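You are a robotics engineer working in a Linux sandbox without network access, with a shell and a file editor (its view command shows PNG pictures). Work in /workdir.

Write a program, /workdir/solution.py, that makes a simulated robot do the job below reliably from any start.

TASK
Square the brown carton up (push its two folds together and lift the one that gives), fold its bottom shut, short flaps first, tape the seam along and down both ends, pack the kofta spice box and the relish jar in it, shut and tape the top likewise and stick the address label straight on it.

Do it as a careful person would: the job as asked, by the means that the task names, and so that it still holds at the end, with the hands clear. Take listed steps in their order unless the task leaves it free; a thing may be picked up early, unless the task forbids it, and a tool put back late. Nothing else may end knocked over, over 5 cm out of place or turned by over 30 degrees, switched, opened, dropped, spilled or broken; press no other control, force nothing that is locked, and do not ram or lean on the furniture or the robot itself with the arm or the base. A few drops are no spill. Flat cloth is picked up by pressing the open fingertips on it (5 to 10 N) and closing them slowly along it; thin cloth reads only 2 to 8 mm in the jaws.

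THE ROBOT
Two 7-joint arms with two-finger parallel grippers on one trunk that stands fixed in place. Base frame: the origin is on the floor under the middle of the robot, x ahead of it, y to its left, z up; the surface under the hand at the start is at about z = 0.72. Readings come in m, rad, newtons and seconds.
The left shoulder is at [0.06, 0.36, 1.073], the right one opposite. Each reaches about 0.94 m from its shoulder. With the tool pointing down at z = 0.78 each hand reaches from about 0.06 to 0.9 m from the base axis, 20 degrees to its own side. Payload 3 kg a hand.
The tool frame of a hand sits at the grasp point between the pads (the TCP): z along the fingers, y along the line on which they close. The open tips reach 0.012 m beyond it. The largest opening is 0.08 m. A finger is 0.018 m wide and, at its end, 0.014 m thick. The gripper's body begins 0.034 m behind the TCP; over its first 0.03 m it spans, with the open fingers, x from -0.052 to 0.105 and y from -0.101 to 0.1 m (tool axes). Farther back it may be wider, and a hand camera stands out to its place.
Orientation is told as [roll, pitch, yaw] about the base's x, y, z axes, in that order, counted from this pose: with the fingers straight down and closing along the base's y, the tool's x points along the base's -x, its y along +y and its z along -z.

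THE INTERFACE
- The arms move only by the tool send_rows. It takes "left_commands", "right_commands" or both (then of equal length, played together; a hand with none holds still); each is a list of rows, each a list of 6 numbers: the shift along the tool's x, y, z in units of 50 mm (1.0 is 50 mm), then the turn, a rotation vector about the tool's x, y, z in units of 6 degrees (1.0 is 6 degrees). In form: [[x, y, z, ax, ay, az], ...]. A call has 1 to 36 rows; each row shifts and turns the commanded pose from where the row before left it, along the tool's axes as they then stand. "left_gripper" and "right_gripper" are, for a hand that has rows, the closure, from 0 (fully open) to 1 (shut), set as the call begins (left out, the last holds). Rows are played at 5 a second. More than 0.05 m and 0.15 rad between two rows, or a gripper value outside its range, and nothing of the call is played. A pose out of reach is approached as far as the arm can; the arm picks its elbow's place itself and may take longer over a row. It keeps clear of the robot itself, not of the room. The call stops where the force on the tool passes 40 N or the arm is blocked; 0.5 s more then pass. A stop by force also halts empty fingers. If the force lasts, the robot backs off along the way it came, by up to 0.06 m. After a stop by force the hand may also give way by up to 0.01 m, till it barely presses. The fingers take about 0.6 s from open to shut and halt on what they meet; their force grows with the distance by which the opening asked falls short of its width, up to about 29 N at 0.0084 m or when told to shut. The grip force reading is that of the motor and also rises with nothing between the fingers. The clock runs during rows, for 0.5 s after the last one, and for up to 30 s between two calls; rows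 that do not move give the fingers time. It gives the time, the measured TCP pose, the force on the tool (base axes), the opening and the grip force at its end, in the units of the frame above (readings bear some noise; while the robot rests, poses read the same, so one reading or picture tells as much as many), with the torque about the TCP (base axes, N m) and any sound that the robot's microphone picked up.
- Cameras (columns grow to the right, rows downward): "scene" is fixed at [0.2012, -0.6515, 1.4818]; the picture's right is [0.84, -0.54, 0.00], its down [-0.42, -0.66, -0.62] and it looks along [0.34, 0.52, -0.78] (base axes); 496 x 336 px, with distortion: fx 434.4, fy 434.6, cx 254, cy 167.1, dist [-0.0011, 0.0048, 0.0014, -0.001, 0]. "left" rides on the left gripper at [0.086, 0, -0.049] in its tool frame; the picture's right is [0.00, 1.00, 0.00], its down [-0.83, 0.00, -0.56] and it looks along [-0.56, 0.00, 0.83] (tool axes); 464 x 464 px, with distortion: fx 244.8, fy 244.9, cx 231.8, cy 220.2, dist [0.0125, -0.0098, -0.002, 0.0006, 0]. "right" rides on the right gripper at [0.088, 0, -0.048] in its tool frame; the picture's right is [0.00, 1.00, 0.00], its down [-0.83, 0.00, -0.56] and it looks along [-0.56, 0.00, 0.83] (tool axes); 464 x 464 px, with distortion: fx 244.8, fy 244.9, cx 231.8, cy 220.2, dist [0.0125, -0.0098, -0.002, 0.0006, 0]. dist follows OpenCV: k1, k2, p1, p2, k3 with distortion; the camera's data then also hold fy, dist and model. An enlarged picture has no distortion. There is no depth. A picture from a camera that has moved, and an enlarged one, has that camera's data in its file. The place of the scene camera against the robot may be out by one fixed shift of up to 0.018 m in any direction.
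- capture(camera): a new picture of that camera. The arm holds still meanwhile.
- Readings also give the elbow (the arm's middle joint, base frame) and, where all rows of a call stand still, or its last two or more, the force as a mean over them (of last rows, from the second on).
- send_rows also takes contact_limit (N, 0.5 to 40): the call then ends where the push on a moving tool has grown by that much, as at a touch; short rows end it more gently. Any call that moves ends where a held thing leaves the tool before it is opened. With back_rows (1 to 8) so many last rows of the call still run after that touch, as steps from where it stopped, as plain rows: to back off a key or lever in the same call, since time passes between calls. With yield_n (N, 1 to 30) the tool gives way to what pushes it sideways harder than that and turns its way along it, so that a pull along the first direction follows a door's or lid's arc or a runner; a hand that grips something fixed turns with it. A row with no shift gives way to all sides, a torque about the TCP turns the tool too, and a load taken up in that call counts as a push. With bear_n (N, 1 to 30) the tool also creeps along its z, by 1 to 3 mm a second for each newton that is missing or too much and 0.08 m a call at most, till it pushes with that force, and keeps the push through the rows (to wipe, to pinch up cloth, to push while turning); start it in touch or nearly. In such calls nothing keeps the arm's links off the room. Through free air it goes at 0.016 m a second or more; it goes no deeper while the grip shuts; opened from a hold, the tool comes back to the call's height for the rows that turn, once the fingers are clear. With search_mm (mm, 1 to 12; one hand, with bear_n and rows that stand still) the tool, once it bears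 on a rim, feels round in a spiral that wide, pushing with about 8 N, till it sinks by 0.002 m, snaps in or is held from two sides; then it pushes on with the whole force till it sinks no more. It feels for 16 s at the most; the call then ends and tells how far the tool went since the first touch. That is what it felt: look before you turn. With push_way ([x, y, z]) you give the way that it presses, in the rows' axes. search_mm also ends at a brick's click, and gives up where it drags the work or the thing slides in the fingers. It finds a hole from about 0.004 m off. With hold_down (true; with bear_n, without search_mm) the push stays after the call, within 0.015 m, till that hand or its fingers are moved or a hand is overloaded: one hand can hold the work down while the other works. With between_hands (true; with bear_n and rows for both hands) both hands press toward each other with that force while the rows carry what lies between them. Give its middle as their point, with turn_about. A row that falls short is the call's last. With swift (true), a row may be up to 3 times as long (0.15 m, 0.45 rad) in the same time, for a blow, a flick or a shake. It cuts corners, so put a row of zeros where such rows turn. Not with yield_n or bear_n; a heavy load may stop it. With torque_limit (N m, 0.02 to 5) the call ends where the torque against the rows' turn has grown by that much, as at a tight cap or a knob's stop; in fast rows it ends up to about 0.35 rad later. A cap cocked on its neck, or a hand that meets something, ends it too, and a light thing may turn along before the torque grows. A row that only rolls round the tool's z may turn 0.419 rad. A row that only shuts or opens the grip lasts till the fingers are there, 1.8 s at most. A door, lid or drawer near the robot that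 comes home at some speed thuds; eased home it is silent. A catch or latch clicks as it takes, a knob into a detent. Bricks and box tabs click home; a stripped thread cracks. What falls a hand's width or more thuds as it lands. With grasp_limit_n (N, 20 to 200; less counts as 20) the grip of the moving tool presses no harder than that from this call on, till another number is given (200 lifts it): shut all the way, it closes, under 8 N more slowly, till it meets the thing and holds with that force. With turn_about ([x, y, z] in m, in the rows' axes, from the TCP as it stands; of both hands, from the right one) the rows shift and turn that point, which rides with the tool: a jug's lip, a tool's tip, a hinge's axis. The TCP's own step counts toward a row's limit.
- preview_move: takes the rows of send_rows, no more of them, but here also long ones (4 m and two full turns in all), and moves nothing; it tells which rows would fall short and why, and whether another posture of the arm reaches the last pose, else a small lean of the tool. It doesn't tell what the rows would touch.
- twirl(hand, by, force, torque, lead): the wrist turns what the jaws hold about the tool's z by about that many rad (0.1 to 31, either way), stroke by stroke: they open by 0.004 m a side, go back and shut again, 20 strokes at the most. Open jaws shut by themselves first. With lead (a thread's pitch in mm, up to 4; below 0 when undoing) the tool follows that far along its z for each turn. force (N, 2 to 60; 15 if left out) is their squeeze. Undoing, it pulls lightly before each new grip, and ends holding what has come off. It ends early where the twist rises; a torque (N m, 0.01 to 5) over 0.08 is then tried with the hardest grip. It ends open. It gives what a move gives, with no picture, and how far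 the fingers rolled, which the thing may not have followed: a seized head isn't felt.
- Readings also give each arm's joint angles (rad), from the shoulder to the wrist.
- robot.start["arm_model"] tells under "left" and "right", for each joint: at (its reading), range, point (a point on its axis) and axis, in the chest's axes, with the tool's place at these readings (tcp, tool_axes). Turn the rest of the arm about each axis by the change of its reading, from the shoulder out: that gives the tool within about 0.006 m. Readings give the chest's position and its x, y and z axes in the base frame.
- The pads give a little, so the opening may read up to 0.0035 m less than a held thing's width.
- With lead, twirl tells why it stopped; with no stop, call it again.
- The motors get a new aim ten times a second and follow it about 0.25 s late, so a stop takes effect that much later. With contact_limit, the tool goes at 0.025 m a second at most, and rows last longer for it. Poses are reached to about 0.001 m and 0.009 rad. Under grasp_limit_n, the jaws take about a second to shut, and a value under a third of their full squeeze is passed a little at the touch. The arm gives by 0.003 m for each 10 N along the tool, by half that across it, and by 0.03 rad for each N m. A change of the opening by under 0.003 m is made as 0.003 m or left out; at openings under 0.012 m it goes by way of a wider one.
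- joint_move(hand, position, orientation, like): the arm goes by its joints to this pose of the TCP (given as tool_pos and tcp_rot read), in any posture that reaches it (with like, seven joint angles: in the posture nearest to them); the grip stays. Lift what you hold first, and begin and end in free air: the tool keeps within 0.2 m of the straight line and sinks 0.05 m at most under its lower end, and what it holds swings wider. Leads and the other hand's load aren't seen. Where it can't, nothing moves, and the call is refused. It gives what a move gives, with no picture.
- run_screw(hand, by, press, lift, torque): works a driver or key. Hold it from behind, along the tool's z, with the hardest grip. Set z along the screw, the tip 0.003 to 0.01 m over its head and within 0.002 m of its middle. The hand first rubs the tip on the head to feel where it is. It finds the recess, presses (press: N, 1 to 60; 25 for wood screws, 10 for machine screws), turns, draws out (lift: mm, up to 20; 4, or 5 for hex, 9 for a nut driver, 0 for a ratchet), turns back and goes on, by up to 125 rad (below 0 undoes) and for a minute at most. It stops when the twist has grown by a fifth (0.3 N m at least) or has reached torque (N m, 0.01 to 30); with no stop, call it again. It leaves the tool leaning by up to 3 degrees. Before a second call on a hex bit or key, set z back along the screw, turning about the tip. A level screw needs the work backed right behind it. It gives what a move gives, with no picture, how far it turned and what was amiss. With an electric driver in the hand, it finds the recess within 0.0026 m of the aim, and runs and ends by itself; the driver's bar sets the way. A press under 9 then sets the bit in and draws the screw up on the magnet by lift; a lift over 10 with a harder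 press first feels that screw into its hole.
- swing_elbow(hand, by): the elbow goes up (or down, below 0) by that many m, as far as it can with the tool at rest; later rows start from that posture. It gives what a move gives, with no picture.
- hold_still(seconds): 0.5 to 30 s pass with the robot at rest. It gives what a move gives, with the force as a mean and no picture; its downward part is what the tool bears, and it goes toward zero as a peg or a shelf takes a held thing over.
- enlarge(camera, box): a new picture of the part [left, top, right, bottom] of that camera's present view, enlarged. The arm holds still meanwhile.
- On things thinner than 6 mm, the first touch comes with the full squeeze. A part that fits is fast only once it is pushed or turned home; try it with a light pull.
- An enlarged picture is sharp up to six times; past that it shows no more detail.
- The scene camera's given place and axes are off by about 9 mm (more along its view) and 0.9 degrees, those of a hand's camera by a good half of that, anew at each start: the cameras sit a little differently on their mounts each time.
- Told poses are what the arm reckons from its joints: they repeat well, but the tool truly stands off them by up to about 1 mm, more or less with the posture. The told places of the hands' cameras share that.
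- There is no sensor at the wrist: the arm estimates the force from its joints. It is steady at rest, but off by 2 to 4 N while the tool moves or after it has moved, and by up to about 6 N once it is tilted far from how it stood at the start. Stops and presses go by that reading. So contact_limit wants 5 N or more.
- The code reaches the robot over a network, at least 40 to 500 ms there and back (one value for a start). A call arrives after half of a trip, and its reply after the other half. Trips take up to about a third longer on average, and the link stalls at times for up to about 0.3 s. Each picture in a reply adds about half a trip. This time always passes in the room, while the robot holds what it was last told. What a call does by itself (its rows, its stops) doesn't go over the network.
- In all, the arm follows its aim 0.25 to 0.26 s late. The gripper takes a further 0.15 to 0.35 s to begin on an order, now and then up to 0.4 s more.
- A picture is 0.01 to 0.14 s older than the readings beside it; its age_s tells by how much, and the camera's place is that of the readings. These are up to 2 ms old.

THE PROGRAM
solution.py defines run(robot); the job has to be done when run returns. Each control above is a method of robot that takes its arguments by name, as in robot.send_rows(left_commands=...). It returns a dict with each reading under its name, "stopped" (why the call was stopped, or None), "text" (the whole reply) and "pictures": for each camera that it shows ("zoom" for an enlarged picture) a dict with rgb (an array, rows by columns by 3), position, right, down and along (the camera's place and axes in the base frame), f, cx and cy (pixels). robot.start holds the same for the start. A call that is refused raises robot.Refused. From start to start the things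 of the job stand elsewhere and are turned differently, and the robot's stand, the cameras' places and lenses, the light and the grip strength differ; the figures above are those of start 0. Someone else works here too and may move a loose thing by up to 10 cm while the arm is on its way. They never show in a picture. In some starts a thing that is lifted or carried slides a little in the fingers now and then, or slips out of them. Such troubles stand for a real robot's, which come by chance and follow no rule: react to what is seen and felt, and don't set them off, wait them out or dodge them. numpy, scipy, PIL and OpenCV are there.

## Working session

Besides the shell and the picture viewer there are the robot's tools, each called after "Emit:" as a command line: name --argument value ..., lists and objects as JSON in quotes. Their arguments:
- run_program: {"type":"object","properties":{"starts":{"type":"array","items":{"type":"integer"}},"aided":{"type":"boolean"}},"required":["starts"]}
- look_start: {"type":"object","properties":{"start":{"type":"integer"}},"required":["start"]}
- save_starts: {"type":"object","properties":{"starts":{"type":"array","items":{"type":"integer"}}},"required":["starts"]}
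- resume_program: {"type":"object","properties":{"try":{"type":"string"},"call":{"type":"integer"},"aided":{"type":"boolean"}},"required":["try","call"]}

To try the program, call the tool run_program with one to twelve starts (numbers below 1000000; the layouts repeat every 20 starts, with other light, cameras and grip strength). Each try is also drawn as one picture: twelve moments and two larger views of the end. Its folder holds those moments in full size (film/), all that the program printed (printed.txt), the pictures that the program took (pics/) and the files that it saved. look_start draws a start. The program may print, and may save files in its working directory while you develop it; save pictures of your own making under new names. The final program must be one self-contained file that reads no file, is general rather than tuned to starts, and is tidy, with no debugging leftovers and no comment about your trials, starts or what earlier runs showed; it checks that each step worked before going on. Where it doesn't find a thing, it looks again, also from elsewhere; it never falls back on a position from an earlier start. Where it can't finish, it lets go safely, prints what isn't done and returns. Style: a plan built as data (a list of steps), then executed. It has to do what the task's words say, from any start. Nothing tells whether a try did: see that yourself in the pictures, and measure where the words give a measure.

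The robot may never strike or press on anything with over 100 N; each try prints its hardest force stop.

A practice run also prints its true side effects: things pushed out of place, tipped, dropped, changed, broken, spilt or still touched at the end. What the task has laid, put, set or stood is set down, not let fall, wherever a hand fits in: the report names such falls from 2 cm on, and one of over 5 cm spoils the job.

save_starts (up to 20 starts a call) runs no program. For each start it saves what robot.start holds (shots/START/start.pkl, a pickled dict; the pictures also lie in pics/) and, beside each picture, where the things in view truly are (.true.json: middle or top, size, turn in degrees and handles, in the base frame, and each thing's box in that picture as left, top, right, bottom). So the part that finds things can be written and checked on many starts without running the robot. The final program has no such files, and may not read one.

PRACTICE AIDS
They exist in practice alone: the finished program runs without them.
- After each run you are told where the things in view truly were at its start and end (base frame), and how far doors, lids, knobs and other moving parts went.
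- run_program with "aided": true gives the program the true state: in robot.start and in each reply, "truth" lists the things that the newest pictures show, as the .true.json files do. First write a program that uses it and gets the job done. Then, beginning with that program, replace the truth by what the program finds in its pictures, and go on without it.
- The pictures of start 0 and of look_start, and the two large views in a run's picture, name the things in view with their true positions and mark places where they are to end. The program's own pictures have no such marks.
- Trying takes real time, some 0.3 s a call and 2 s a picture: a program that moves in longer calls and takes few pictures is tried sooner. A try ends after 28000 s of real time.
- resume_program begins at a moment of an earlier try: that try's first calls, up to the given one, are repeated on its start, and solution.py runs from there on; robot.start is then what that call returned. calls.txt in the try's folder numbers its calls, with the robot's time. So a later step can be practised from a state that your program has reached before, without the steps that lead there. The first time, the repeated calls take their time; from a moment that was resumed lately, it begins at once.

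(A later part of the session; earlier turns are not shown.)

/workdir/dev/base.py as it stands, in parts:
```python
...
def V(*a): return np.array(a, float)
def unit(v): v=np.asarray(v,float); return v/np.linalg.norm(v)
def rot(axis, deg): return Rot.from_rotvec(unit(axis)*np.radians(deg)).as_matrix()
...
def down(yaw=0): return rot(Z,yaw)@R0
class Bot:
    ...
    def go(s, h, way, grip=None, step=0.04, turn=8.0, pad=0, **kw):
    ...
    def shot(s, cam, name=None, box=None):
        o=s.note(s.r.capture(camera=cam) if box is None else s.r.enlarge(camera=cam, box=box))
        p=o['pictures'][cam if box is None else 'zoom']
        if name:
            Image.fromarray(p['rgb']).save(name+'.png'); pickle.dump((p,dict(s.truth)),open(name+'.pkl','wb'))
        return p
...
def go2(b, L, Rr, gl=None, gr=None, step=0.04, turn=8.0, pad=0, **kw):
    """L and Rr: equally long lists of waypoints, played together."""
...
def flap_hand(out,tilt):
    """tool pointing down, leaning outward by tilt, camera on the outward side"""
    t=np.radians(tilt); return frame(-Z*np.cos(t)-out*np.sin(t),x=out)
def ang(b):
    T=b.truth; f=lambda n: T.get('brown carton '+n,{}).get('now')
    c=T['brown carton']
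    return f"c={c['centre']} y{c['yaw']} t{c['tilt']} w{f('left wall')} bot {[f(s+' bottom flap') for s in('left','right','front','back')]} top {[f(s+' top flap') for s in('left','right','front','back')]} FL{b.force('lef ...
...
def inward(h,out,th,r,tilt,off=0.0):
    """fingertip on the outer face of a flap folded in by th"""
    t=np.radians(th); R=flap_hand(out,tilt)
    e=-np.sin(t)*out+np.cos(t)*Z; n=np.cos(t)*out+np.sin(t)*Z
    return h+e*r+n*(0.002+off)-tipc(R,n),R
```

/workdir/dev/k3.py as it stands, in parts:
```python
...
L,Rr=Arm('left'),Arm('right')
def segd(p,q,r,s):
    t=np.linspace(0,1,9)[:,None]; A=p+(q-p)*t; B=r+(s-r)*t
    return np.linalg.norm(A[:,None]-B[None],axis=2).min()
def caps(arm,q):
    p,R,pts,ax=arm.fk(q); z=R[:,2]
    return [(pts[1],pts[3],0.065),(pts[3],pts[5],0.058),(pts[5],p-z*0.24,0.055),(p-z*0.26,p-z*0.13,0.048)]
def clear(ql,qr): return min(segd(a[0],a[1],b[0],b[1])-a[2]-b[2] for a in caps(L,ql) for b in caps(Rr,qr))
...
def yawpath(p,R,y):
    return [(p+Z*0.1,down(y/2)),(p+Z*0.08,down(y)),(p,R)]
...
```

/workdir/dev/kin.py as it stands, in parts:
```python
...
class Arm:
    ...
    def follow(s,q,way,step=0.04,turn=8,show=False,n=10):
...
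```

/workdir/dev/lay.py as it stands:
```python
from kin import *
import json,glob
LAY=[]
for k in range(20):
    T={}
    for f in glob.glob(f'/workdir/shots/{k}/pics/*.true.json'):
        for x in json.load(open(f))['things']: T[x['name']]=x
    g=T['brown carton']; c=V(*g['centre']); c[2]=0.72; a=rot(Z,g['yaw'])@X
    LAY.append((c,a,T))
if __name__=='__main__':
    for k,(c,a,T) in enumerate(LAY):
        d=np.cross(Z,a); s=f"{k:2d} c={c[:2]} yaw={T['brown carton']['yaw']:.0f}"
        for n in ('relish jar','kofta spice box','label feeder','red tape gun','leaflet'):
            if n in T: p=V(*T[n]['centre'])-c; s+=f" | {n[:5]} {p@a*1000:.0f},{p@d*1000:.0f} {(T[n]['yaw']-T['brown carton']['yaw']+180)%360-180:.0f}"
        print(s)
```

Emit:
resume_program --try "034_start21" --call 86

```text
start 21: the program ran to its end; ended at 256 s after 34 calls; force stops 2, the hardest at 52 N; side effects: none; picture: runs/036_start21/film.png
truly, at the start (base frame, m): brown carton middle [0.55, -0.175, 0.722], turned -90.0 degrees; kofta spice box middle [0.508, 0.16, 0.74], turned 68.0 degrees; brown carton inside top [0.505, -0.175, 0.798], turned -90.0 degrees; relish jar middle [0.414, 0.169, 0.752], turned 52.0 degrees; address label middle [0.645, 0.08, 0.795], turned -90.0 degrees; brown carton back bottom flap middle [0.461, -0.325, 0.731], turned to 0.0 degrees (shut 90.0, open 0.0); brown carton back wall middle [0.55, -0.325, 0.731], turned to 178.0 degrees (shut 90.0, open 0.0); label feeder middle [0.671, 0.08, 0.757], turned -90.0 degrees; brown carton front bottom flap middle [0.461, -0.175, 0.722], turned to 0.0 degrees (shut 90.0, open 0.0); brown carton left bottom flap middle [0.465, -0.14, 0.728], turned to 0.0 degrees (shut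 90.0, open 0.0); brown carton left wall middle [0.55, -0.14, 0.728], turned to 2.0 degrees (shut 90.0, open 0.0); brown carton back top flap middle [0.639, -0.325, 0.731], turned to 0.0 degrees (shut 90.0, open 0.0); brown carton front top flap middle [0.639, -0.175, 0.722], turned to 0.0 degrees (shut 90.0, open 0.0); brown carton left top flap middle [0.635, -0.14, 0.728], turned to 0.0 degrees (shut 90.0, open 0.0); red tape gun middle [0.514, -0.606, 0.749], turned 10.0 degrees
truly, at the end (base frame, m): brown carton middle [0.55, -0.253, 0.846], turned 0.0 degrees; kofta spice box middle [0.508, 0.16, 0.74], turned 68.0 degrees; relish jar middle [0.414, 0.169, 0.752], turned 52.0 degrees; address label middle [0.645, 0.08, 0.795], turned -90.0 degrees; brown carton front bottom flap middle [0.55, -0.287, 0.915], turned to -62.3 degrees (shut 90.0, open 0.0); brown carton left bottom flap middle [0.441, -0.176, 0.931], turned to 0.0 degrees (shut 90.0, open 0.0); brown carton left wall middle [0.441, -0.176, 0.846], turned to 87.9 degrees (shut 90.0, open 0.0); brown carton right bottom flap middle [0.664, -0.176, 0.931], turned to -0.0 degrees (shut 90.0, open 0.0); brown carton front top flap middle [0.55, -0.253, 0.758], turned to 0.3 degrees (shut 90.0, open 0.0); brown carton back bottom flap middle [0.555, -0.066, 0.915], turned to -61.8 degrees (shut 90.0, open 0.0); brown carton left top flap middle [0.441, -0.176, 0.762], turned to 0.0 degrees (shut 90.0, open 0.0); brown carton back wall middle [0.555, -0.099, 0.846], turned to 92.1 degrees (shut 90.0, open 0.0); brown carton right wall middle [0.664, -0.176, 0.846], turned to 87.9 degrees (shut 90.0, open 0.0); brown carton back top flap middle [0.555, -0.099, 0.758], turned to 0.2 degrees (shut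 90.0, open 0.0); brown carton right top flap middle [0.664, -0.176, 0.762], turned to -0.0 degrees (shut 90.0, open 0.0); red tape gun middle [0.514, -0.606, 0.749], turned 10.0 degrees
truly, parts that move: brown carton back bottom flap turns from 90 (shut) to 0 (open) degrees: 0 at the start, -61.8 to 0 on the way, -61.8 at the end; brown carton back wall turns from 90 (shut) to 0 (open) degrees: 178 at the start, 92.1 to 178 on the way, 92.1 at the end; brown carton front bottom flap turns from 90 (shut) to 0 (open) degrees: 0 at the start, -62.3 to 0 on the way, -62.3 at the end; brown carton left bottom flap turns from 90 (shut) to 0 (open) degrees: 0 at the start, 0 to 0 on the way, 0 at the end; brown carton left wall turns from 90 (shut) to 0 (open) degrees: 2 at the start, 2 to 87.9 on the way, 87.9 at the end; brown carton back top flap turns from 90 (shut) to 0 (open) degrees: 0 at the start, 0 to 0.2 on the way, 0.2 at the end; brown carton front top flap turns from 90 (shut) to 0 (open) degrees: 0 at the start, 0 to 0.3 on the way, 0.3 at the end; brown carton left top flap turns from 90 (shut) to 0 (open) degrees: 0 at the start, 0 to 0 on the way, 0 at the end
  NOTE left hand out of reach, approached as far as the arm can: row 12 (row 12: the arm would meet the other arm; short by 0.021 m and 0.122 rad)
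  stopped left stopped in row 29 (left hand): the force on the tool passed its limit at 50 N (the readings are from after the
  stopped left stopped in row 15 (left hand): the force on the tool passed its limit at 52 N (the readings are from after the
```

```bash
cd /workdir/dev; cat > k4.py <<'EOF'
from k3 import *
for tag,(ql,qr),text,cmd in pickle.load(open('/workdir/runs/036_start21/lim.pkl','rb')):
    ql,qr=V(*ql),V(*qr)
    D=np.array([[segd(a[0],a[1],b[0],b[1]) for b in caps(Rr,qr)] for a in caps(L,ql)])
    print(cmd['left'][0],cmd['right'][0],'meet' in text,np.round(clear(ql,qr),3)); print(D[1:,1:].round(3).tolist(), L.fk(ql)[2][[3,5]].round(2).tolist(),Rr.fk(qr)[2][[3,5]].round(2).tolist())
EOF
python3 k4.py
```

```text
[ 0.4216 -0.1348  1.0416] [ 0.6862 -0.196   1.0392] False 0.078
[[0.279, 0.456, 0.475], [0.199, 0.437, 0.47], [0.19, 0.397, 0.406]] [[0.14, 0.28, 1.38], [0.32, -0.03, 1.21]] [[0.34, -0.31, 1.23], [0.73, -0.23, 1.26]]
[ 0.4407 -0.2048  1.0303] [ 0.659  -0.1757  1.0301] False -0.036
[[0.171, 0.279, 0.338], [0.077, 0.252, 0.331], [0.072, 0.241, 0.286]] [[0.2, 0.22, 1.33], [0.37, -0.12, 1.22]] [[0.26, -0.31, 1.32], [0.63, -0.2, 1.25]]
[ 0.4399 -0.0859  1.0282] [ 0.6604 -0.1755  1.0301] False 0.039
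[[0.24, 0.266, 0.315], [0.152, 0.182, 0.237], [0.152, 0.179, 0.237]] [[0.16, 0.28, 1.37], [0.39, -0.02, 1.24]] [[0.22, -0.32, 1.35], [0.58, -0.2, 1.24]]
[ 0.55   -0.1491  1.0312] [ 0.5497 -0.2518  1.0292] False -0.005
[[0.218, 0.194, 0.192], [0.155, 0.105, 0.105], [0.15, 0.106, 0.104]] [[0.36, 0.29, 1.19], [0.53, -0.06, 1.24]] [[0.11, -0.35, 1.4], [0.46, -0.27, 1.24]]
[ 0.5548 -0.2116  1.0328] [ 0.5542 -0.2678  1.031 ] False 0.067
[[0.296, 0.296, 0.276], [0.239, 0.238, 0.232], [0.21, 0.21, 0.163]] [[0.37, 0.31, 1.15], [0.54, -0.05, 1.19]] [[0.11, -0.36, 1.4], [0.47, -0.33, 1.23]]
[ 0.5538 -0.2398  1.0341] [ 0.5538 -0.2667  1.0322] False 0.114
[[0.36, 0.36, 0.325], [0.318, 0.318, 0.298], [0.257, 0.257, 0.21]] [[0.38, 0.33, 1.13], [0.53, -0.03, 1.12]] [[0.13, -0.36, 1.39], [0.48, -0.38, 1.21]]
[ 0.5544 -0.0774  1.0309] [ 0.5529 -0.2674  1.0299] False 0.119
[[0.33, 0.321, 0.314], [0.259, 0.236, 0.235], [0.252, 0.235, 0.215]] [[0.38, 0.38, 1.14], [0.54, 0.03, 1.23]] [[0.11, -0.35, 1.4], [0.46, -0.29, 1.24]]
[ 0.5485 -0.1408  1.0302] [ 0.5494 -0.1996  1.1788] False 0.093
[[0.356, 0.356, 0.282], [0.278, 0.278, 0.21], [0.275, 0.275, 0.189]] [[0.37, 0.3, 1.16], [0.53, -0.05, 1.24]] [[0.12, -0.37, 1.39], [0.48, -0.41, 1.23]]
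[ 0.4492 -0.3228  1.0283] [ 0.601  -0.1995  1.1805] False -0.037
[[0.161, 0.199, 0.211], [0.076, 0.12, 0.175], [0.076, 0.115, 0.151]] [[0.21, 0.08, 1.14], [0.42, -0.24, 1.24]] [[0.17, -0.37, 1.38], [0.53, -0.41, 1.23]]
```

```bash
cd /workdir/dev
cat >> base.py <<'EOF'
def AN(psi): A=rot(Z,psi)@X; return A,np.cross(Z,A)
def vert(h,out,lat,z,tilt): R=flap_hand(out,tilt); return h+out*lat+Z*z-R@V(-0.009,0,0.012),R
def up(pose,dz,d=0): return pose[0]+Z*dz+d,pose[1]
EOF
cat > e21.py <<'EOF'
def run(robot):
    b=Bot(robot)
    L=b.cmd['left'][0]; Rr=b.cmd['right'][0]
    go2(b,(L+Z*0.10+Y*0.05,None),(Rr+Z*0.10-Y*0.1,None))
    p=V(0.441,-0.176,0.958); R=down(-90)
    b.go('left',[(p+Z*0.07,R)],grip=0.6); b.go('left',(p,R),step=0.02); b.go('left',(p,R),grip=1,pad=4)
    A,N=AN(-35); C=V(0.59,-0.19,0.897); q=C-A*0.1115; q[2]=0.96
    b.go('left',(q,down(-125)),step=0.012,turn=3,pad=1); b.go('left',(q,down(-125)),grip=0.6,pad=3); b.go('left',(q+Z*0.08,None)); b.shot('left'); b.shot('scene'); print('moved',ang(b))
    T=b.truth; A,N=AN(T['brown carton']['yaw']); C=V(*T['brown carton']['centre'])+N*0.0768; C[2]=0.897; print(C)
    pose=lambda th,r,off=0:(inward(C-A*0.1115-Z*0.004,-A,th,r,10,off),inward(C+A*0.1115-Z*0.004,A,th,r,20,off))
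    l,r=pose(0,0.06,off=0.01)
    b.go('right',[(C+A*0.15-N*0.1+Z*0.15,flap_hand(unit(A-N),15)),up(r,0.08)],grip=1); b.go('left',up(l,0.08),grip=1)
    go2(b,l,r,pad=1); b.shot('left'); b.shot('right'); print('in',ang(b))
    last=0
    rr=lambda t: np.interp(t,[0,60,120],[0.06,0.05,0.035])
    for th in (20,60,90,120,50):
        ws=[pose(t,rr(t)) for t in np.linspace(last,th,5)[1:]]; last=th
        go2(b,[w[0] for w in ws],[w[1] for w in ws],step=0.01,pad=3); print(th,ang(b))
    L=b.cmd['left']; Rr=b.cmd['right']
    hb=C+N*0.0768; hf=C-N*0.0768
    go2(b,[up(L,0.1,-A*0.03),(C-A*0.1+N*0.14+Z*0.14,flap_hand(unit(N-A),15)),vert(hb,N,0.09,0.08,20)],[up(Rr,0.1,A*0.03),(C+A*0.1-N*0.14+Z*0.14,flap_hand(unit(A-N),15)),vert(hf,-N,0.09,0.08,20)])
    b.shot('left'); b.shot('right'); print('pre',ang(b))
    for lat,z in ((0.08,0.015),(0.06,0.022),(0.04,0.04),(0.02,0.055),(0.0,0.06)):
        go2(b,vert(hb,N,lat,z,20),vert(hf,-N,lat,z,20),step=0.012,pad=1); print(lat,z,ang(b))
    last=0
    rr=lambda t: np.interp(t,[0,50,90],[0.06,0.05,0.04])
    for th in (30,50,70,90,20):
        ts=np.linspace(last,th,4)[1:]; last=th
        go2(b,[inward(hb,N,t,rr(t),25) for t in ts],[inward(hf,-N,t,rr(t),25) for t in ts],step=0.01,pad=3); print(th,ang(b))
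    b.shot('scene','b2'); b.shot('left','b3')
EOF
cat base.py e21.py > ../solution.py
```

```text
(no output)
```

Emit:
resume_program --try "031_start21" --call 83 --aided true

```text
start 21: the program ran to its end; ended at 211 s after 34 calls; force stops 1, the hardest at 40 N; side effects: kit carton back bottom is still touched; kit carton front bottom is still touched; picture: runs/037_start21/film.png
truly, at the start (base frame, m): brown carton middle [0.55, -0.175, 0.722], turned -90.0 degrees; kofta spice box middle [0.508, 0.16, 0.74], turned 68.0 degrees; brown carton inside top [0.505, -0.175, 0.798], turned -90.0 degrees; relish jar middle [0.414, 0.169, 0.752], turned 52.0 degrees; address label middle [0.645, 0.08, 0.795], turned -90.0 degrees; brown carton back bottom flap middle [0.461, -0.325, 0.731], turned to 0.0 degrees (shut 90.0, open 0.0); brown carton back wall middle [0.55, -0.325, 0.731], turned to 178.0 degrees (shut 90.0, open 0.0); label feeder middle [0.671, 0.08, 0.757], turned -90.0 degrees; brown carton front bottom flap middle [0.461, -0.175, 0.722], turned to 0.0 degrees (shut 90.0, open 0.0); brown carton left bottom flap middle [0.465, -0.14, 0.728], turned to 0.0 degrees (shut 90.0, open 0.0); brown carton left wall middle [0.55, -0.14, 0.728], turned to 2.0 degrees (shut 90.0, open 0.0); brown carton back top flap middle [0.639, -0.325, 0.731], turned to 0.0 degrees (shut 90.0, open 0.0); brown carton front top flap middle [0.639, -0.175, 0.722], turned to 0.0 degrees (shut 90.0, open 0.0); brown carton left top flap middle [0.635, -0.14, 0.728], turned to 0.0 degrees (shut 90.0, open 0.0); red tape gun middle [0.514, -0.606, 0.749], turned 10.0 degrees
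truly, at the end (base frame, m): brown carton middle [0.529, -0.166, 0.878], turned -24.0 degrees; kofta spice box middle [0.508, 0.16, 0.74], turned 68.0 degrees; brown carton inside top [0.567, -0.099, 0.922], turned -24.0 degrees; relish jar middle [0.414, 0.169, 0.752], turned 52.0 degrees; address label middle [0.645, 0.08, 0.795], turned -90.0 degrees; brown carton front bottom flap middle [0.532, -0.188, 0.961], turned to -28.2 degrees (shut 90.0, open 0.0); brown carton left bottom flap middle [0.516, -0.125, 0.967], turned to 8.3 degrees (shut 90.0, open 0.0); brown carton back bottom flap middle [0.698, -0.144, 0.943], turned to -29.5 degrees (shut 90.0, open 0.0); brown carton left wall middle [0.505, -0.114, 0.884], turned to 26.6 degrees (shut 90.0, open 0.0); brown carton back wall middle [0.68, -0.157, 0.86], turned to 153.4 degrees (shut 90.0, open 0.0); brown carton right bottom flap middle [0.713, -0.198, 0.936], turned to 23.3 degrees (shut 90.0, open 0.0); brown carton right wall middle [0.704, -0.209, 0.854], turned to 26.6 degrees (shut 90.0, open 0.0); brown carton front top flap middle [0.518, -0.162, 0.79], turned to -1.2 degrees (shut 90.0, open 0.0); brown carton left top flap middle [0.495, -0.11, 0.799], turned to 0.0 degrees (shut 90.0, open 0.0); brown carton back top flap middle [0.669, -0.151, 0.772], turned to -1.1 degrees (shut 90.0, open 0.0); brown carton right top flap middle [0.694, -0.204, 0.77], turned to -0.0 degrees (shut 90.0, open 0.0)
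truly, parts that move: brown carton back bottom flap turns from 90 (shut) to 0 (open) degrees: 0 at the start, -61.8 to 0 on the way, -29.5 at the end; brown carton back wall turns from 90 (shut) to 0 (open) degrees: 178 at the start, 91.6 to 178 on the way, 153.4 at the end; brown carton front bottom flap turns from 90 (shut) to 0 (open) degrees: 0 at the start, -62.3 to 0 on the way, -28.2 at the end; brown carton left bottom flap turns from 90 (shut) to 0 (open) degrees: 0 at the start, -0.3 to 13 on the way, 8.3 at the end; brown carton left wall turns from 90 (shut) to 0 (open) degrees: 2 at the start, 2 to 88.4 on the way, 26.6 at the end; brown carton back top flap turns from 90 (shut) to 0 (open) degrees: 0 at the start, -1.3 to 1.9 on the way, -1.1 at the end; brown carton front top flap turns from 90 (shut) to 0 (open) degrees: 0 at the start, -3.5 to 6.7 on the way, -1.2 at the end; brown carton left top flap turns from 90 (shut) to 0 (open) degrees: 0 at the start, 0 to 0 on the way, 0 at the end
ow 3 (right hand): the force on the tool passed its limit at 40 N (the readings are from after the
in c=[0.56, -0.224, 0.846] y-19.0 t90 w74.8 bot [-0.3, 0.4, -62.0, -61.6] top [0.0, -0.0, 1.8, 1.7] FL[ 0.2 -0.8 -1.5] FR[ 0.7 -0.1  2.4]
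20 c=[0.572, -0.241, 0.858] y-19.0 t88 w74.7 bot [-0.3, 54.6, -62.0, -61.5] top [0.0, -0.0, 6.7, -0.9] FL[-0.1  0.7 -1.1] FR[0.3 1.9 3.3]
60 c=[0.57, -0.243, 0.846] y-23.0 t90 w77.3 bot [12.4, 72.2, -61.9, -61.4] top [0.0, -0.0, 2.1, -0.5] FL[-3.7  4.1  5.5] FR[ 3.9 -2.7  7.1]
90 c=[0.602, -0.255, 0.846] y-19.0 t90 w83.2 bot [13.0, 37.4, -61.9, -61.4] top [0.0, -0.0, 1.1, 0.3] FL[-2.4  2.1 10.9] FR[-0.8  1.7 -0.7]
120 c=[0.602, -0.255, 0.847] y-19.0 t90 w82.9 bot [7.0, 34.8, -61.9, -61.4] top [0.0, -0.0, 1.7, -0.3] FL[ 3.9  0.5 30.4] FR[-4.6  1.7  1.3]
50 c=[0.603, -0.254, 0.846] y-19.0 t90 w82.9 bot [8.6, 33.8, -61.8, -61.4] top [0.0, -0.0, 0.7, 0.7] FL[-0.2  0.7 -1.2] FR[-2.7  1.8 -1.1]
pre c=[0.603, -0.254, 0.846] y-19.0 t90 w82.9 bot [8.6, 33.8, -61.8, -61.4] top [0.0, -0.0, 0.7, 0.7] FL[-0.9  0.2 -0.3] FR[ 0.1 -0.3 -0.4]
0.08 0.015 c=[0.603, -0.254, 0.846] y-19.0 t90 w82.9 bot [8.6, 33.8, -61.8, -61.4] top [0.0, -0.0, 0.7, 0.7] FL[-3.5  1.7 -2.1] FR[-0.7  0.3 -0.4]
0.06 0.022 c=[0.607, -0.244, 0.846] y-20.0 t90 w82.6 bot [8.6, 33.8, -57.0, -60.3] top [0.0, -0.0, 0.7, 0.8] FL[-3.   0.9 -3. ] FR[ 0.  -0.3 -1.9]
0.04 0.04 c=[0.606, -0.244, 0.846] y-18.0 t90 w80.8 bot [8.6, 33.8, -35.1, -39.7] top [0.0, -0.0, 0.7, 0.7] FL[-0.4  1.7 -3.3] FR[-0.7 -0.5 -3.1]
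0.02 0.055 c=[0.604, -0.243, 0.849] y-18.0 t90 w79.7 bot [8.6, 33.8, -18.5, -22.1] top [0.0, -0.0, 0.7, 0.7] FL[-0.6  2.4 -3.9] FR[-1.  -2.7 -2.4]
0.0 0.06 c=[0.535, -0.196, 0.85] y-19.0 t88 w47.2 bot [8.6, 31.5, -14.1, -22.1] top [0.0, -0.0, 0.7, 0.7] FL[-1.7  2.  -2.5] FR[-1.9 -1.4 -3.3]
30 c=[0.535, -0.167, 0.857] y-19.0 t84 w26.1 bot [8.6, 25.1, -16.3, -27.4] top [0.0, -0.0, 0.7, 0.6] FL[-2.4  1.7 -1.8] FR[-2.4 -2.4 -1.3]
50 c=[0.54, -0.16, 0.85] y-18.0 t84 w19.0 bot [8.6, 21.2, -16.9, -27.9] top [0.0, -0.0, 0.7, 0.6] FL[-1.9  2.  -1.6] FR[-1.3 -1.7 -0.6]
70 c=[0.547, -0.146, 0.846] y-18.0 t90 w3.3 bot [8.6, 9.8, -26.3, -24.2] top [0.0, -0.0, -2.3, -0.8] FL[1.6 2.2 0.3] FR[-4.1 -2.2  3.6]
90 c=[0.548, -0.141, 0.846] y-18.0 t91 w2.0 bot [8.3, 8.8, -34.9, -23.6] top [0.0, -0.0, -3.5, -1.3] FL[-6.7 16.3 23.8] FR[-12.  -11.3  23. ]
20 c=[0.529, -0.167, 0.878] y-24.0 t90 w26.7 bot [8.3, 23.3, -28.2, -29.5] top [0.0, -0.0, -1.2, -1.1] FL[-1.3  1.2 -3. ] FR[-1.5  0.7 -2.8]
```

```bash
cd /workdir/dev
cat > k5.py <<'EOF'
from k3 import *
def clear2(ql,qr):
    c=clear(ql,qr)
    for (A1,q1),(A2,q2) in (((L,ql),(Rr,qr)),((Rr,qr),(L,ql))):
        e=A1.fk(q1)[2][3]
        c=min(c,min(segd(e,e,b[0],b[1])-b[2]-0.11 for b in caps(A2,q2)))
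    return c
def run2(wl,wr):
    ql,w1,e1=L.follow(L.q0,wl,step=0.08,turn=15,n=8); qr,w2,e2=Rr.follow(Rr.q0,wr,step=0.08,turn=15,n=8)
    f=lambda w,e:f"{w[0]:.2f}j{w[1]}"+('!' if e>0.004 else ' ')
    return f"{f(w1,e1)}{f(w2,e2)}c{clear2(ql,qr):.2f}"
if __name__=='__main__':
  for psi in (-35,-50,-65,-90):
    A,N=AN(psi)
    for x,y in ((0.5,-0.18),(0.58,-0.15),(0.58,-0.25)):
        s=f"{psi} {x} {y}: "
        for zt in (0.822,0.897):
            C=V(x,y,zt)
            s+=' S '+run2(yawpath(*inward(C-A*0.11,-A,0,0.05,55),psi)+[inward(C-A*0.11,-A,115,0.03,55)],yawpath(*inward(C+A*0.11,A,0,0.05,55),180+psi)+[inward(C+A*0.11,A,115,0.03,55)])
            s+=' L '+run2(yawpath(*inward(C+N*0.075,N,0,0.06,20),psi-90)+[inward(C+N*0.075,N,90,0.04,25)],yawpath(*inward(C-N*0.075,-N,0,0.06,20),psi+90)+[inward(C-N*0.075,-N,90,0.04,25)])
        print(s,flush=True)
EOF
python3 k5.py
```

```text
-35 0.5 -0.18:  S 0.00j7!0.79j4 c0.29 L 0.80j4 0.23j4 c0.08 S 0.00j7!0.81j4 c0.26 L 0.82j4 0.20j4 c0.08
-35 0.58 -0.15:  S 0.00j6!0.59j2 c0.25 L 0.81j2 0.48j4 c0.08 S 0.00j7!0.70j2 c0.26 L 0.86j4 0.47j4 c0.08
-35 0.58 -0.25:  S 0.02j6 0.57j2 c0.22 L 0.58j2 0.46j4 c0.08 S 0.00j7!0.68j2 c0.20 L 0.36j4!0.45j4 c0.08
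-50 0.5 -0.18:  S 0.00j6!0.76j4 c0.27 L 0.82j4 0.15j4 c0.08 S 0.00j6!0.79j4 c0.28 L 0.84j4 0.12j4 c0.08
-50 0.58 -0.15:  S 0.00j6!0.83j4 c0.28 L 0.72j2 0.41j4 c0.08 S 0.00j6!0.85j4 c0.28 L 0.84j2 0.39j4 c0.08
-50 0.58 -0.25:  S 0.00j6!0.82j2 c0.28 L 0.26j4!0.38j4 c0.08 S 0.02j6 0.83j4 c0.28 L 0.24j4!0.35j4 c0.08
-65 0.5 -0.18:  S 0.00j6!0.66j4 c0.28 L 0.77j2 0.07j4 c0.08 S 0.29j5 0.73j4 c0.28 L 0.83j4 0.08j4 c0.08
-65 0.58 -0.15:  S 0.05j6 0.82j4 c0.29 L 0.56j2 0.33j4 c0.08 S 0.57j5 0.84j4 c0.29 L 0.38j4 0.34j4 c0.08
-65 0.58 -0.25:  S 0.06j6 0.80j4 c0.29 L 0.45j2!0.31j4 c0.06 S 0.17j6 0.82j4 c0.29 L 0.32j4!0.27j4 c0.07
-90 0.5 -0.18:  S 0.52j6 0.46j4 c0.29 L 0.43j4!0.14j4 c0.08 S 0.82j4 0.52j4 c0.29 L 0.00j4!0.13j4 c0.05
-90 0.58 -0.15:  S 0.69j2 0.73j4 c0.29 L 0.19j4!0.43j7 c0.05 S 0.88j4 0.78j4 c0.29 L 0.22j4!0.40j4 c0.05
-90 0.58 -0.25:  S 0.53j2 0.74j4 c0.29 L 0.36j4!0.30j4 c0.05 S 0.77j6 0.78j4 c0.29 L 0.32j4!0.27j4 c0.05
```

```bash
cd /workdir/dev; cat >> base.py <<'EOF'
def cgeo(b,z=0.897):
    T=b.truth; g=T['brown carton']; A,N=AN(g['yaw']); w=np.radians(T['brown carton left wall']['now'])
    C=V(*g['centre'])+N*0.0018+0.075*(A*np.cos(w)+N*np.sin(w)); C[2]=z
    return C,A,N
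EOF
cat > e22.py <<'EOF'
def run(robot):
    b=Bot(robot)
    p,R=b.cmd['left']; q=V(0.645,-0.2,p[2]); b.go('left',[(q,R),(V(q[0],q[1],0.975),R)],step=0.03); q=V(q[0],q[1],0.963); b.go('left',(q,R),step=0.006,pad=1)
    b.go('left',(q,R),grip=0.6,pad=3); b.go('left',[(q+Z*0.07,R),(V(0.57,0.0,1.05),R)]); b.shot('left'); b.shot('scene'); print('set',ang(b))
    C,A,N=cgeo(b); print(C)
    pose=lambda th,r,off=0:(inward(C-A*0.1115-Z*0.004,-A,th,r,55,off),inward(C+A*0.1115-Z*0.004,A,th,r,55,off))
    l,r=pose(0,0.06,off=0.03)
    go2(b,[(l[0]+Z*0.1-A*0.03,flap_hand(-A,30)),l],[(r[0]+Z*0.1+A*0.03,flap_hand(A,30)),r],gl=1,gr=1,pad=1); b.shot('left','b0'); b.shot('right'); print('in',ang(b))
    last=0
    rr=lambda t: np.interp(t,[0,20,45,90,120],[0.06,0.06,0.04,0.029,0.031])
    for th in (2,10,20,40,60,90,105,120,40):
        ws=[pose(t,rr(t)) for t in np.linspace(last,th,4)[1:]]; last=th
        go2(b,[w[0] for w in ws],[w[1] for w in ws],step=0.01,pad=3); print(th,ang(b))
    b.shot('left','b1'); b.shot('scene','b2')
EOF
cat base.py e22.py > ../solution.py; sed -n 36,41p ../runs/029_start21/calls.txt
```

```text
36 65.4 s capture
37 67.2 s send_rows
38 67.4 s capture
39 67.8 s capture
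40 72.3 s send_rows
41 72.5 s capture
```

Emit:
resume_program --try "029_start21" --call 38 --aided true

```text
start 21: the program crashed; ended at 69 s after 1 calls; force stops 0; side effects: kit carton back bottom is still touched; picture: runs/038_start21/film.png
truly, at the start (base frame, m): brown carton middle [0.55, -0.175, 0.722], turned -90.0 degrees; kofta spice box middle [0.508, 0.16, 0.74], turned 68.0 degrees; brown carton inside top [0.505, -0.175, 0.798], turned -90.0 degrees; relish jar middle [0.414, 0.169, 0.752], turned 52.0 degrees; address label middle [0.645, 0.08, 0.795], turned -90.0 degrees; brown carton back bottom flap middle [0.461, -0.325, 0.731], turned to 0.0 degrees (shut 90.0, open 0.0); brown carton back wall middle [0.55, -0.325, 0.731], turned to 178.0 degrees (shut 90.0, open 0.0); label feeder middle [0.671, 0.08, 0.757], turned -90.0 degrees; brown carton front bottom flap middle [0.461, -0.175, 0.722], turned to 0.0 degrees (shut 90.0, open 0.0); brown carton left bottom flap middle [0.465, -0.14, 0.728], turned to 0.0 degrees (shut 90.0, open 0.0); brown carton left wall middle [0.55, -0.14, 0.728], turned to 2.0 degrees (shut 90.0, open 0.0); brown carton back top flap middle [0.639, -0.325, 0.731], turned to 0.0 degrees (shut 90.0, open 0.0); brown carton front top flap middle [0.639, -0.175, 0.722], turned to 0.0 degrees (shut 90.0, open 0.0); brown carton left top flap middle [0.635, -0.14, 0.728], turned to 0.0 degrees (shut 90.0, open 0.0); red tape gun middle [0.514, -0.606, 0.749], turned 10.0 degrees
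truly, at the end (base frame, m): brown carton middle [0.406, -0.223, 0.901], turned -90.0 degrees; brown carton inside top [0.481, -0.222, 0.95], turned -90.0 degrees; address label middle [0.645, 0.08, 0.795], turned -90.0 degrees; brown carton back bottom flap middle [0.552, -0.261, 0.997], turned to -2.2 degrees (shut 90.0, open 0.0); brown carton back wall middle [0.554, -0.262, 0.909], turned to 105.2 degrees (shut 90.0, open 0.0); brown carton right bottom flap middle [0.476, -0.354, 0.99], turned to -0.0 degrees (shut 90.0, open 0.0); brown carton left bottom flap middle [0.477, -0.13, 0.989], turned to 0.0 degrees (shut 90.0, open 0.0); brown carton front bottom flap middle [0.402, -0.222, 0.99], turned to 0.1 degrees (shut 90.0, open 0.0); brown carton right wall middle [0.48, -0.354, 0.905], turned to 74.8 degrees (shut 90.0, open 0.0); brown carton left wall middle [0.481, -0.13, 0.905], turned to 74.8 degrees (shut 90.0, open 0.0); brown carton back top flap middle [0.559, -0.262, 0.82], turned to 0.0 degrees (shut 90.0, open 0.0); brown carton right top flap middle [0.484, -0.354, 0.82], turned to -0.0 degrees (shut 90.0, open 0.0); brown carton left top flap middle [0.485, -0.131, 0.82], turned to 0.0 degrees (shut 90.0, open 0.0); brown carton front top flap middle [0.411, -0.223, 0.813], turned to 0.9 degrees (shut 90.0, open 0.0); red tape gun middle [0.514, -0.606, 0.749], turned 10.0 degrees; leaflet middle [0.899, -0.25, 0.853], turned -90.0 degrees
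truly, parts that move: brown carton back bottom flap turns from 90 (shut) to 0 (open) degrees: 0 at the start, -13.5 to 0 on the way, -2.2 at the end; brown carton back wall turns from 90 (shut) to 0 (open) degrees: 178 at the start, 96.1 to 178 on the way, 105.2 at the end; brown carton front bottom flap turns from 90 (shut) to 0 (open) degrees: 0 at the start, 0 to 0.1 on the way, 0.1 at the end; brown carton left bottom flap turns from 90 (shut) to 0 (open) degrees: 0 at the start, 0 to 0 on the way, 0 at the end; brown carton left wall turns from 90 (shut) to 0 (open) degrees: 2 at the start, 2 to 83.9 on the way, 74.8 at the end; brown carton back top flap turns from 90 (shut) to 0 (open) degrees: 0 at the start, 0 to 0 on the way, 0 at the end; brown carton front top flap turns from 90 (shut) to 0 (open) degrees: 0 at the start, 0 to 6 on the way, 0.9 at the end; brown carton left top flap turns from 90 (shut) to 0 (open) degrees: 0 at the start, 0 to 0 on the way, 0 at the end
  NOTE left hand out of reach, approached as far as the arm can: row 2 (row 2: the arm is stretched; short by 0.028 m and 0.0 rad)
Traceback (most recent call last):
  File "solution.py", line 206, in run
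    p,R=b.cmd['left']; q=V(0.645,-0.2,p[2]); b.go('left',[(q,R),(V(q[0],q[1],0.975),R)],step=0.03); q=V(q[0],q[1],0.963); b.go('left',(q,R),step=0.006,pad=1)
                                             ~~~~^^^^^^^^^^^^^^^^^^^^^^^^^^^^^^^^^^^^^^^^^^^^^^^^^
  File "solution.py", line 53, in go
    o=s.note(s.r.send_rows(**a,**kw))
  File "solution.py", line 27, in note
    if 'out of reach' in o.get('text','') and o is not s.r.start and getattr(s,'strict',True): raise RuntimeError('short')
                                                                                               ^^^^^^^^^^^^^^^^^^^^^^^^^^^
RuntimeError: short
```

```bash
cd /workdir/dev; sed -i 's/q=V(0.645,-0.2,p\[2\])/q=V(0.62,-0.16,p[2])/' e22.py; python3 - <<'EOF'
s=open('base.py').read()
s=s.replace("raise RuntimeError('short')","raise SystemExit(0)")
open('base.py','w').write(s)
EOF
cat base.py e22.py > ../solution.py
```

```text
(no output)
```

Emit:
resume_program --try "029_start21" --call 38 --aided true

```text
start 21: the program ran to its end; ended at 102 s after 20 calls; force stops 0; side effects: none; picture: runs/039_start21/film.png
truly, at the start (base frame, m): brown carton middle [0.55, -0.175, 0.722], turned -90.0 degrees; kofta spice box middle [0.508, 0.16, 0.74], turned 68.0 degrees; brown carton inside top [0.505, -0.175, 0.798], turned -90.0 degrees; relish jar middle [0.414, 0.169, 0.752], turned 52.0 degrees; address label middle [0.645, 0.08, 0.795], turned -90.0 degrees; brown carton back bottom flap middle [0.461, -0.325, 0.731], turned to 0.0 degrees (shut 90.0, open 0.0); brown carton back wall middle [0.55, -0.325, 0.731], turned to 178.0 degrees (shut 90.0, open 0.0); label feeder middle [0.671, 0.08, 0.757], turned -90.0 degrees; brown carton front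 bottom flap middle [0.461, -0.175, 0.722], turned to 0.0 degrees (shut 90.0, open 0.0); brown carton left bottom flap middle [0.465, -0.14, 0.728], turned to 0.0 degrees (shut 90.0, open 0.0); brown carton left wall middle [0.55, -0.14, 0.728], turned to 2.0 degrees (shut 90.0, open 0.0); brown carton back top flap middle [0.639, -0.325, 0.731], turned to 0.0 degrees (shut 90.0, open 0.0); brown carton front top flap middle [0.639, -0.175, 0.722], turned to 0.0 degrees (shut 90.0, open 0.0); brown carton left top flap middle [0.635, -0.14, 0.728], turned to 0.0 degrees (shut 90.0, open 0.0); red tape gun middle [0.514, -0.606, 0.749], turned 10.0 degrees
truly, at the end (base frame, m): brown carton middle [0.458, -0.142, 0.846], turned -88.0 degrees; kofta spice box middle [0.508, 0.16, 0.74], turned 68.0 degrees; brown carton inside top [0.535, -0.139, 0.891], turned -88.0 degrees; relish jar middle [0.414, 0.169, 0.752], turned 52.0 degrees; brown carton right bottom flap middle [0.539, -0.221, 0.911], turned to 61.5 degrees (shut 90.0, open 0.0); brown carton left bottom flap middle [0.531, -0.064, 0.913], turned to 59.6 degrees (shut 90.0, open 0.0); brown carton right wall middle [0.539, -0.254, 0.846], turned to 87.4 degrees (shut 90.0, open 0.0); brown carton left wall middle [0.531, -0.031, 0.846], turned to 87.4 degrees (shut 90.0, open 0.0); brown carton back bottom flap middle [0.612, -0.143, 0.935], turned to -0.0 degrees (shut 90.0, open 0.0); brown carton front bottom flap middle [0.458, -0.142, 0.935], turned to -1.2 degrees (shut 90.0, open 0.0); brown carton back wall middle [0.612, -0.143, 0.846], turned to 92.6 degrees (shut 90.0, open 0.0); brown carton right top flap middle [0.539, -0.254, 0.762], turned to -0.0 degrees (shut 90.0, open 0.0); brown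 carton left top flap middle [0.531, -0.031, 0.762], turned to 0.0 degrees (shut 90.0, open 0.0); brown carton back top flap middle [0.612, -0.143, 0.758], turned to -0.2 degrees (shut 90.0, open 0.0); brown carton front top flap middle [0.459, -0.142, 0.758], turned to 0.8 degrees (shut 90.0, open 0.0); leaflet middle [0.899, -0.25, 0.853], turned -90.0 degrees
truly, parts that move: brown carton back bottom flap turns from 90 (shut) to 0 (open) degrees: 0 at the start, -2.2 to 0 on the way, -0 at the end; brown carton back wall turns from 90 (shut) to 0 (open) degrees: 178 at the start, 90.9 to 178 on the way, 92.6 at the end; brown carton front bottom flap turns from 90 (shut) to 0 (open) degrees: 0 at the start, -1.2 to 0.2 on the way, -1.2 at the end; brown carton left bottom flap turns from 90 (shut) to 0 (open) degrees: 0 at the start, 0 to 113.3 on the way, 59.6 at the end; brown carton left wall turns from 90 (shut) to 0 (open) degrees: 2 at the start, 2 to 89.1 on the way, 87.4 at the end; brown carton back top flap turns from 90 (shut) to 0 (open) degrees: 0 at the start, -0.2 to 0.5 on the way, -0.2 at the end; brown carton front top flap turns from 90 (shut) to 0 (open) degrees: 0 at the start, 0 to 1 on the way, 0.8 at the end; brown carton left top flap turns from 90 (shut) to 0 (open) degrees: 0 at the start, 0 to 0 on the way, 0 at the end
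set c=[0.472, -0.123, 0.846] y-90.0 t90 w74.8 bot [0.0, -0.0, 0.1, -0.0] top [0.0, -0.0, 1.0, 0.0] FL[-1.4  0.7 -0.9] FR[-1.4 -1.2 -1.4]
[ 0.5462 -0.1427  0.897 ]
in c=[0.472, -0.123, 0.846] y-90.0 t90 w74.8 bot [0.0, -0.0, 0.1, -0.0] top [0.0, -0.0, 1.0, 0.0] FL[-2.2  2.5 -3. ] FR[-0.9  1.8 -1. ]
2 c=[0.47, -0.13, 0.846] y-90.0 t90 w79.9 bot [3.8, 4.0, 0.1, -0.0] top [0.0, -0.0, 0.9, 0.2] FL[-1.9  4.6 -3.7] FR[-1.9 -1.5 -1. ]
10 c=[0.469, -0.141, 0.846] y-89.0 t90 w87.8 bot [9.6, 9.0, 0.1, -0.0] top [0.0, -0.0, 1.0, 0.2] FL[-0.9  6.3 -1.6] FR[-2.4 -2.1  0. ]
20 c=[0.469, -0.141, 0.846] y-89.0 t90 w87.8 bot [19.2, 17.7, 0.1, -0.0] top [0.0, -0.0, 1.0, 0.2] FL[-1.4  7.1 -1.3] FR[-2.7 -4.5  0.7]
40 c=[0.468, -0.142, 0.846] y-89.0 t90 w88.9 bot [38.5, 36.3, 0.1, -0.0] top [0.0, -0.0, 1.0, 0.2] FL[-2.9 10.5 -1.6] FR[-1.9 -8.4  0.8]
60 c=[0.468, -0.142, 0.846] y-89.0 t90 w89.1 bot [53.0, 56.7, 0.1, -0.0] top [0.0, -0.0, 0.9, 0.3] FL[-2.3  8.2  7.3] FR[-1.7 -1.   6.2]
90 c=[0.468, -0.143, 0.846] y-89.0 t90 w89.1 bot [83.6, 87.1, 0.2, -0.0] top [0.0, -0.0, 0.8, 0.4] FL[-0.3  5.3  3.1] FR[-2.3  1.9  7.9]
105 c=[0.469, -0.143, 0.846] y-89.0 t90 w89.1 bot [97.6, 100.9, 0.2, -0.0] top [0.0, -0.0, 0.6, 0.5] FL[-1.9  5.1  5.8] FR[-1.3  1.9  8. ]
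120 c=[0.469, -0.143, 0.846] y-89.0 t90 w89.1 bot [113.3, 116.6, 0.2, -0.0] top [0.0, -0.0, 0.6, 0.5] FL[-1.9  3.1  4.6] FR[-1.5  2.3  5.8]
40 c=[0.458, -0.142, 0.846] y-88.0 t90 w87.4 bot [59.6, 61.5, -1.2, -0.0] top [0.0, -0.0, 0.8, -0.2] FL[-3.9  2.4 -3.6] FR[-1.2  1.  -2.6]
```

```bash
cd /workdir/dev
cat > e23.py <<'EOF'
def run(robot):
    b=Bot(robot); b.shot('scene')
    C,A,N=cgeo(b)
    L=b.cmd['left']; Rr=b.cmd['right']
    go2(b,[up(L,0.04,-A*0.05),(V(0.58,0.0,1.05),down(-90))],[up(Rr,0.04,A*0.05),(V(0.5,-0.45,1.05),down(90))],gl=0.6)
    p=V(*b.truth['brown carton back bottom flap']['centre']); p[2]=0.96; R=down(b.truth['brown carton']['yaw'])
    b.go('left',(p+Z*0.06,R)); b.go('left',(p,R),step=0.02); b.go('left',(p,R),grip=1,pad=4)
    q=V(0.575,-0.15+0.0768,0.96)
    b.go('left',[(p+Z*0.015,R),(q+Z*0.015,down())],step=0.015,turn=5); b.go('left',(q,down()),step=0.006,pad=1)
    b.go('left',(q,down()),grip=0.6,pad=3); b.go('left',[(q+Z*0.07,down()),(q+V(0,0.05,0.08),flap_hand(Y,10))],grip=None); b.shot('left'); b.shot('scene'); print('set',ang(b))
    C,A,N=cgeo(b); print(C)
    hb=C+N*0.0768; hf=C-N*0.0768
    l,r=inward(hb,N,0,0.06,25,0.01),inward(hf,-N,0,0.06,25,0.01)
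    go2(b,[up(l,0.06),l],[up(r,0.06),r],gl=1,gr=1); b.shot('left','b0'); b.shot('right')
    last=0
    rr=lambda t: np.interp(t,[0,50,90],[0.06,0.05,0.04])
    for th in (2,6,10,15,20,30,50,70,90,20):
        ts=np.linspace(last,th,3)[1:]; last=th
        go2(b,[inward(hb,N,t,rr(t),25) for t in ts],[inward(hf,-N,t,rr(t),25) for t in ts],step=0.01,pad=3); print(th,ang(b))
    b.shot('scene','b2'); b.shot('left','b3')
EOF
cat base.py e23.py > ../solution.py; tail -3 ../runs/039_start21/calls.txt
```

```text
56 100.7 s send_rows
57 100.9 s capture
58 101.5 s capture
```

Emit:
resume_program --try "039_start21" --call 56 --aided true

```text
start 21: the program ran to its end; ended at 143 s after 26 calls; force stops 5, the hardest at 56 N; side effects: kit carton back bottom is still touched; kit carton front bottom is still touched; picture: runs/040_start21/film.png
truly, at the start (base frame, m): brown carton middle [0.55, -0.175, 0.722], turned -90.0 degrees; kofta spice box middle [0.508, 0.16, 0.74], turned 68.0 degrees; brown carton inside top [0.505, -0.175, 0.798], turned -90.0 degrees; relish jar middle [0.414, 0.169, 0.752], turned 52.0 degrees; address label middle [0.645, 0.08, 0.795], turned -90.0 degrees; brown carton back bottom flap middle [0.461, -0.325, 0.731], turned to 0.0 degrees (shut 90.0, open 0.0); brown carton back wall middle [0.55, -0.325, 0.731], turned to 178.0 degrees (shut 90.0, open 0.0); label feeder middle [0.671, 0.08, 0.757], turned -90.0 degrees; brown carton front bottom flap middle [0.461, -0.175, 0.722], turned to 0.0 degrees (shut 90.0, open 0.0); brown carton left bottom flap middle [0.465, -0.14, 0.728], turned to 0.0 degrees (shut 90.0, open 0.0); brown carton left wall middle [0.55, -0.14, 0.728], turned to 2.0 degrees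 (shut 90.0, open 0.0); brown carton back top flap middle [0.639, -0.325, 0.731], turned to 0.0 degrees (shut 90.0, open 0.0); brown carton front top flap middle [0.639, -0.175, 0.722], turned to 0.0 degrees (shut 90.0, open 0.0); brown carton left top flap middle [0.635, -0.14, 0.728], turned to 0.0 degrees (shut 90.0, open 0.0); red tape gun middle [0.514, -0.606, 0.749], turned 10.0 degrees
truly, at the end (base frame, m): brown carton middle [0.568, -0.228, 0.846], turned -1.0 degrees; kofta spice box middle [0.508, 0.16, 0.74], turned 68.0 degrees; brown carton inside top [0.569, -0.151, 0.891], turned -1.0 degrees; relish jar middle [0.414, 0.169, 0.752], turned 52.0 degrees; address label middle [0.645, 0.08, 0.795], turned -90.0 degrees; brown carton front bottom flap middle [0.568, -0.225, 0.935], turned to 5.0 degrees (shut 90.0, open 0.0); brown carton back bottom flap middle [0.571, -0.078, 0.935], turned to 5.2 degrees (shut 90.0, open 0.0); brown carton back wall middle [0.571, -0.074, 0.846], turned to 90.1 degrees (shut 90.0, open 0.0); brown carton left bottom flap middle [0.491, -0.15, 0.913], turned to 59.4 degrees (shut 90.0, open 0.0); brown carton left wall middle [0.458, -0.149, 0.846], turned to 89.9 degrees (shut 90.0, open 0.0); brown carton back top flap middle [0.571, -0.075, 0.758], turned to 0.4 degrees (shut 90.0, open 0.0); brown carton front top flap middle [0.568, -0.227, 0.758], turned to 1.2 degrees (shut 90.0, open 0.0); brown carton right top flap middle [0.681, -0.153, 0.762], turned to -0.0 degrees (shut 90.0, open 0.0); brown carton left top flap middle [0.458, -0.149, 0.762], turned to 0.0 degrees (shut 90.0, open 0.0); leaflet middle [0.899, -0.25, 0.853], turned -90.0 degrees; red tape gun middle [0.514, -0.606, 0.749], turned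 10.0 degrees
truly, parts that move: brown carton back bottom flap turns from 90 (shut) to 0 (open) degrees: 0 at the start, -2.3 to 5.4 on the way, 5.2 at the end; brown carton back wall turns from 90 (shut) to 0 (open) degrees: 178 at the start, 90 to 178 on the way, 90.1 at the end; brown carton front bottom flap turns from 90 (shut) to 0 (open) degrees: 0 at the start, -0.3 to 5.4 on the way, 5 at the end; brown carton left bottom flap turns from 90 (shut) to 0 (open) degrees: 0 at the start, 0 to 113.2 on the way, 59.4 at the end; brown carton left wall turns from 90 (shut) to 0 (open) degrees: 2 at the start, 2 to 90 on the way, 89.9 at the end; brown carton back top flap turns from 90 (shut) to 0 (open) degrees: 0 at the start, 0 to 0.4 on the way, 0.4 at the end; brown carton front top flap turns from 90 (shut) to 0 (open) degrees: 0 at the start, 0 to 1.3 on the way, 1.2 at the end; brown carton left top flap turns from 90 (shut) to 0 (open) degrees: 0 at the start, 0 to 0 on the way, 0 at the end
set c=[0.568, -0.227, 0.846] y0.0 t90 w87.1 bot [59.3, 61.4, -0.3, 0.0] top [0.0, -0.0, 1.0, 0.1] FL[-0.7  1.  -1.6] FR[-1.   1.2 -0.5]
[ 0.5718 -0.1503  0.897 ]
2 c=[0.568, -0.227, 0.846] y0.0 t90 w87.6 bot [59.3, 61.4, 1.1, 1.1] top [0.0, -0.0, 1.0, 0.1] FL[-2.4  1.4 -2.1] FR[-0.6 -0.9 -1.1]
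6 c=[0.568, -0.227, 0.846] y0.0 t90 w89.6 bot [59.3, 61.4, 4.5, 4.8] top [0.0, -0.0, 1.0, 0.1] FL[-2.4  4.3 -3.1] FR[-2.4 -3.8 -1.4]
10 c=[0.569, -0.227, 0.846] y0.0 t90 w89.8 bot [59.4, 61.4, 5.1, 5.3] top [0.0, -0.0, 1.0, 0.2] FL[-2.9 11.9 -2. ] FR[-1.3 -9.7 -1.5]
15 c=[0.569, -0.227, 0.846] y0.0 t90 w89.9 bot [59.5, 61.4, 5.3, 5.4] top [0.0, -0.0, 1.1, 0.2] FL[-2.4 21.  -1.6] FR[ -2.2 -18.4   0.1]
20 c=[0.569, -0.227, 0.846] y0.0 t90 w89.9 bot [59.6, 61.4, 5.4, 5.4] top [0.0, -0.0, 1.2, 0.2] FL[-3.1 31.1  0. ] FR[ -2.1 -28.7   1.8]
  stopped2 stopped in row 3 (left hand): the force on the tool passed its limit at 47 N (the readings are from after the 
30 c=[0.569, -0.227, 0.846] y0.0 t90 w89.9 bot [59.4, 61.4, 5.0, 5.2] top [0.0, -0.0, 1.1, 0.3] FL[-1.   3.8 -1.8] FR[-0.2 -1.9 -1.6]
  stopped2 stopped in row 4 (left hand): the force on the tool passed its limit at 56 N (the readings are from after the 
50 c=[0.568, -0.227, 0.846] y0.0 t90 w89.9 bot [59.4, 61.4, 5.2, 5.1] top [0.0, -0.0, 1.2, 0.3] FL[ 0.7  4.  -2.3] FR[-1.4 -2.8 -0.6]
  stopped2 stopped in row 4 (left hand): the force on the tool passed its limit at 56 N (the readings are from after the 
70 c=[0.568, -0.228, 0.846] y0.0 t90 w90.0 bot [59.4, 61.4, 5.2, 5.0] top [0.0, -0.0, 1.3, 0.2] FL[-0.7  3.  -2.7] FR[-2.  -2.1 -0.5]
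  stopped2 stopped in row 4 (left hand): the force on the tool passed its limit at 52 N (the readings are from after the 
90 c=[0.568, -0.228, 0.846] y-1.0 t90 w90.0 bot [59.4, 61.4, 5.2, 5.0] top [0.0, -0.0, 1.2, 0.3] FL[-0.7  6.  -1.8] FR[-2.  -5.  -0.8]
  stopped2 stopped in row 4 (left hand): the force on the tool passed its limit at 51 N (the readings are from after the 
20 c=[0.568, -0.228, 0.846] y-1.0 t90 w89.9 bot [59.4, 61.4, 5.0, 5.2] top [0.0, -0.0, 1.2, 0.4] FL[-0.1  6.7 -3. ] FR[ 0.  -6.3 -0.9]
```

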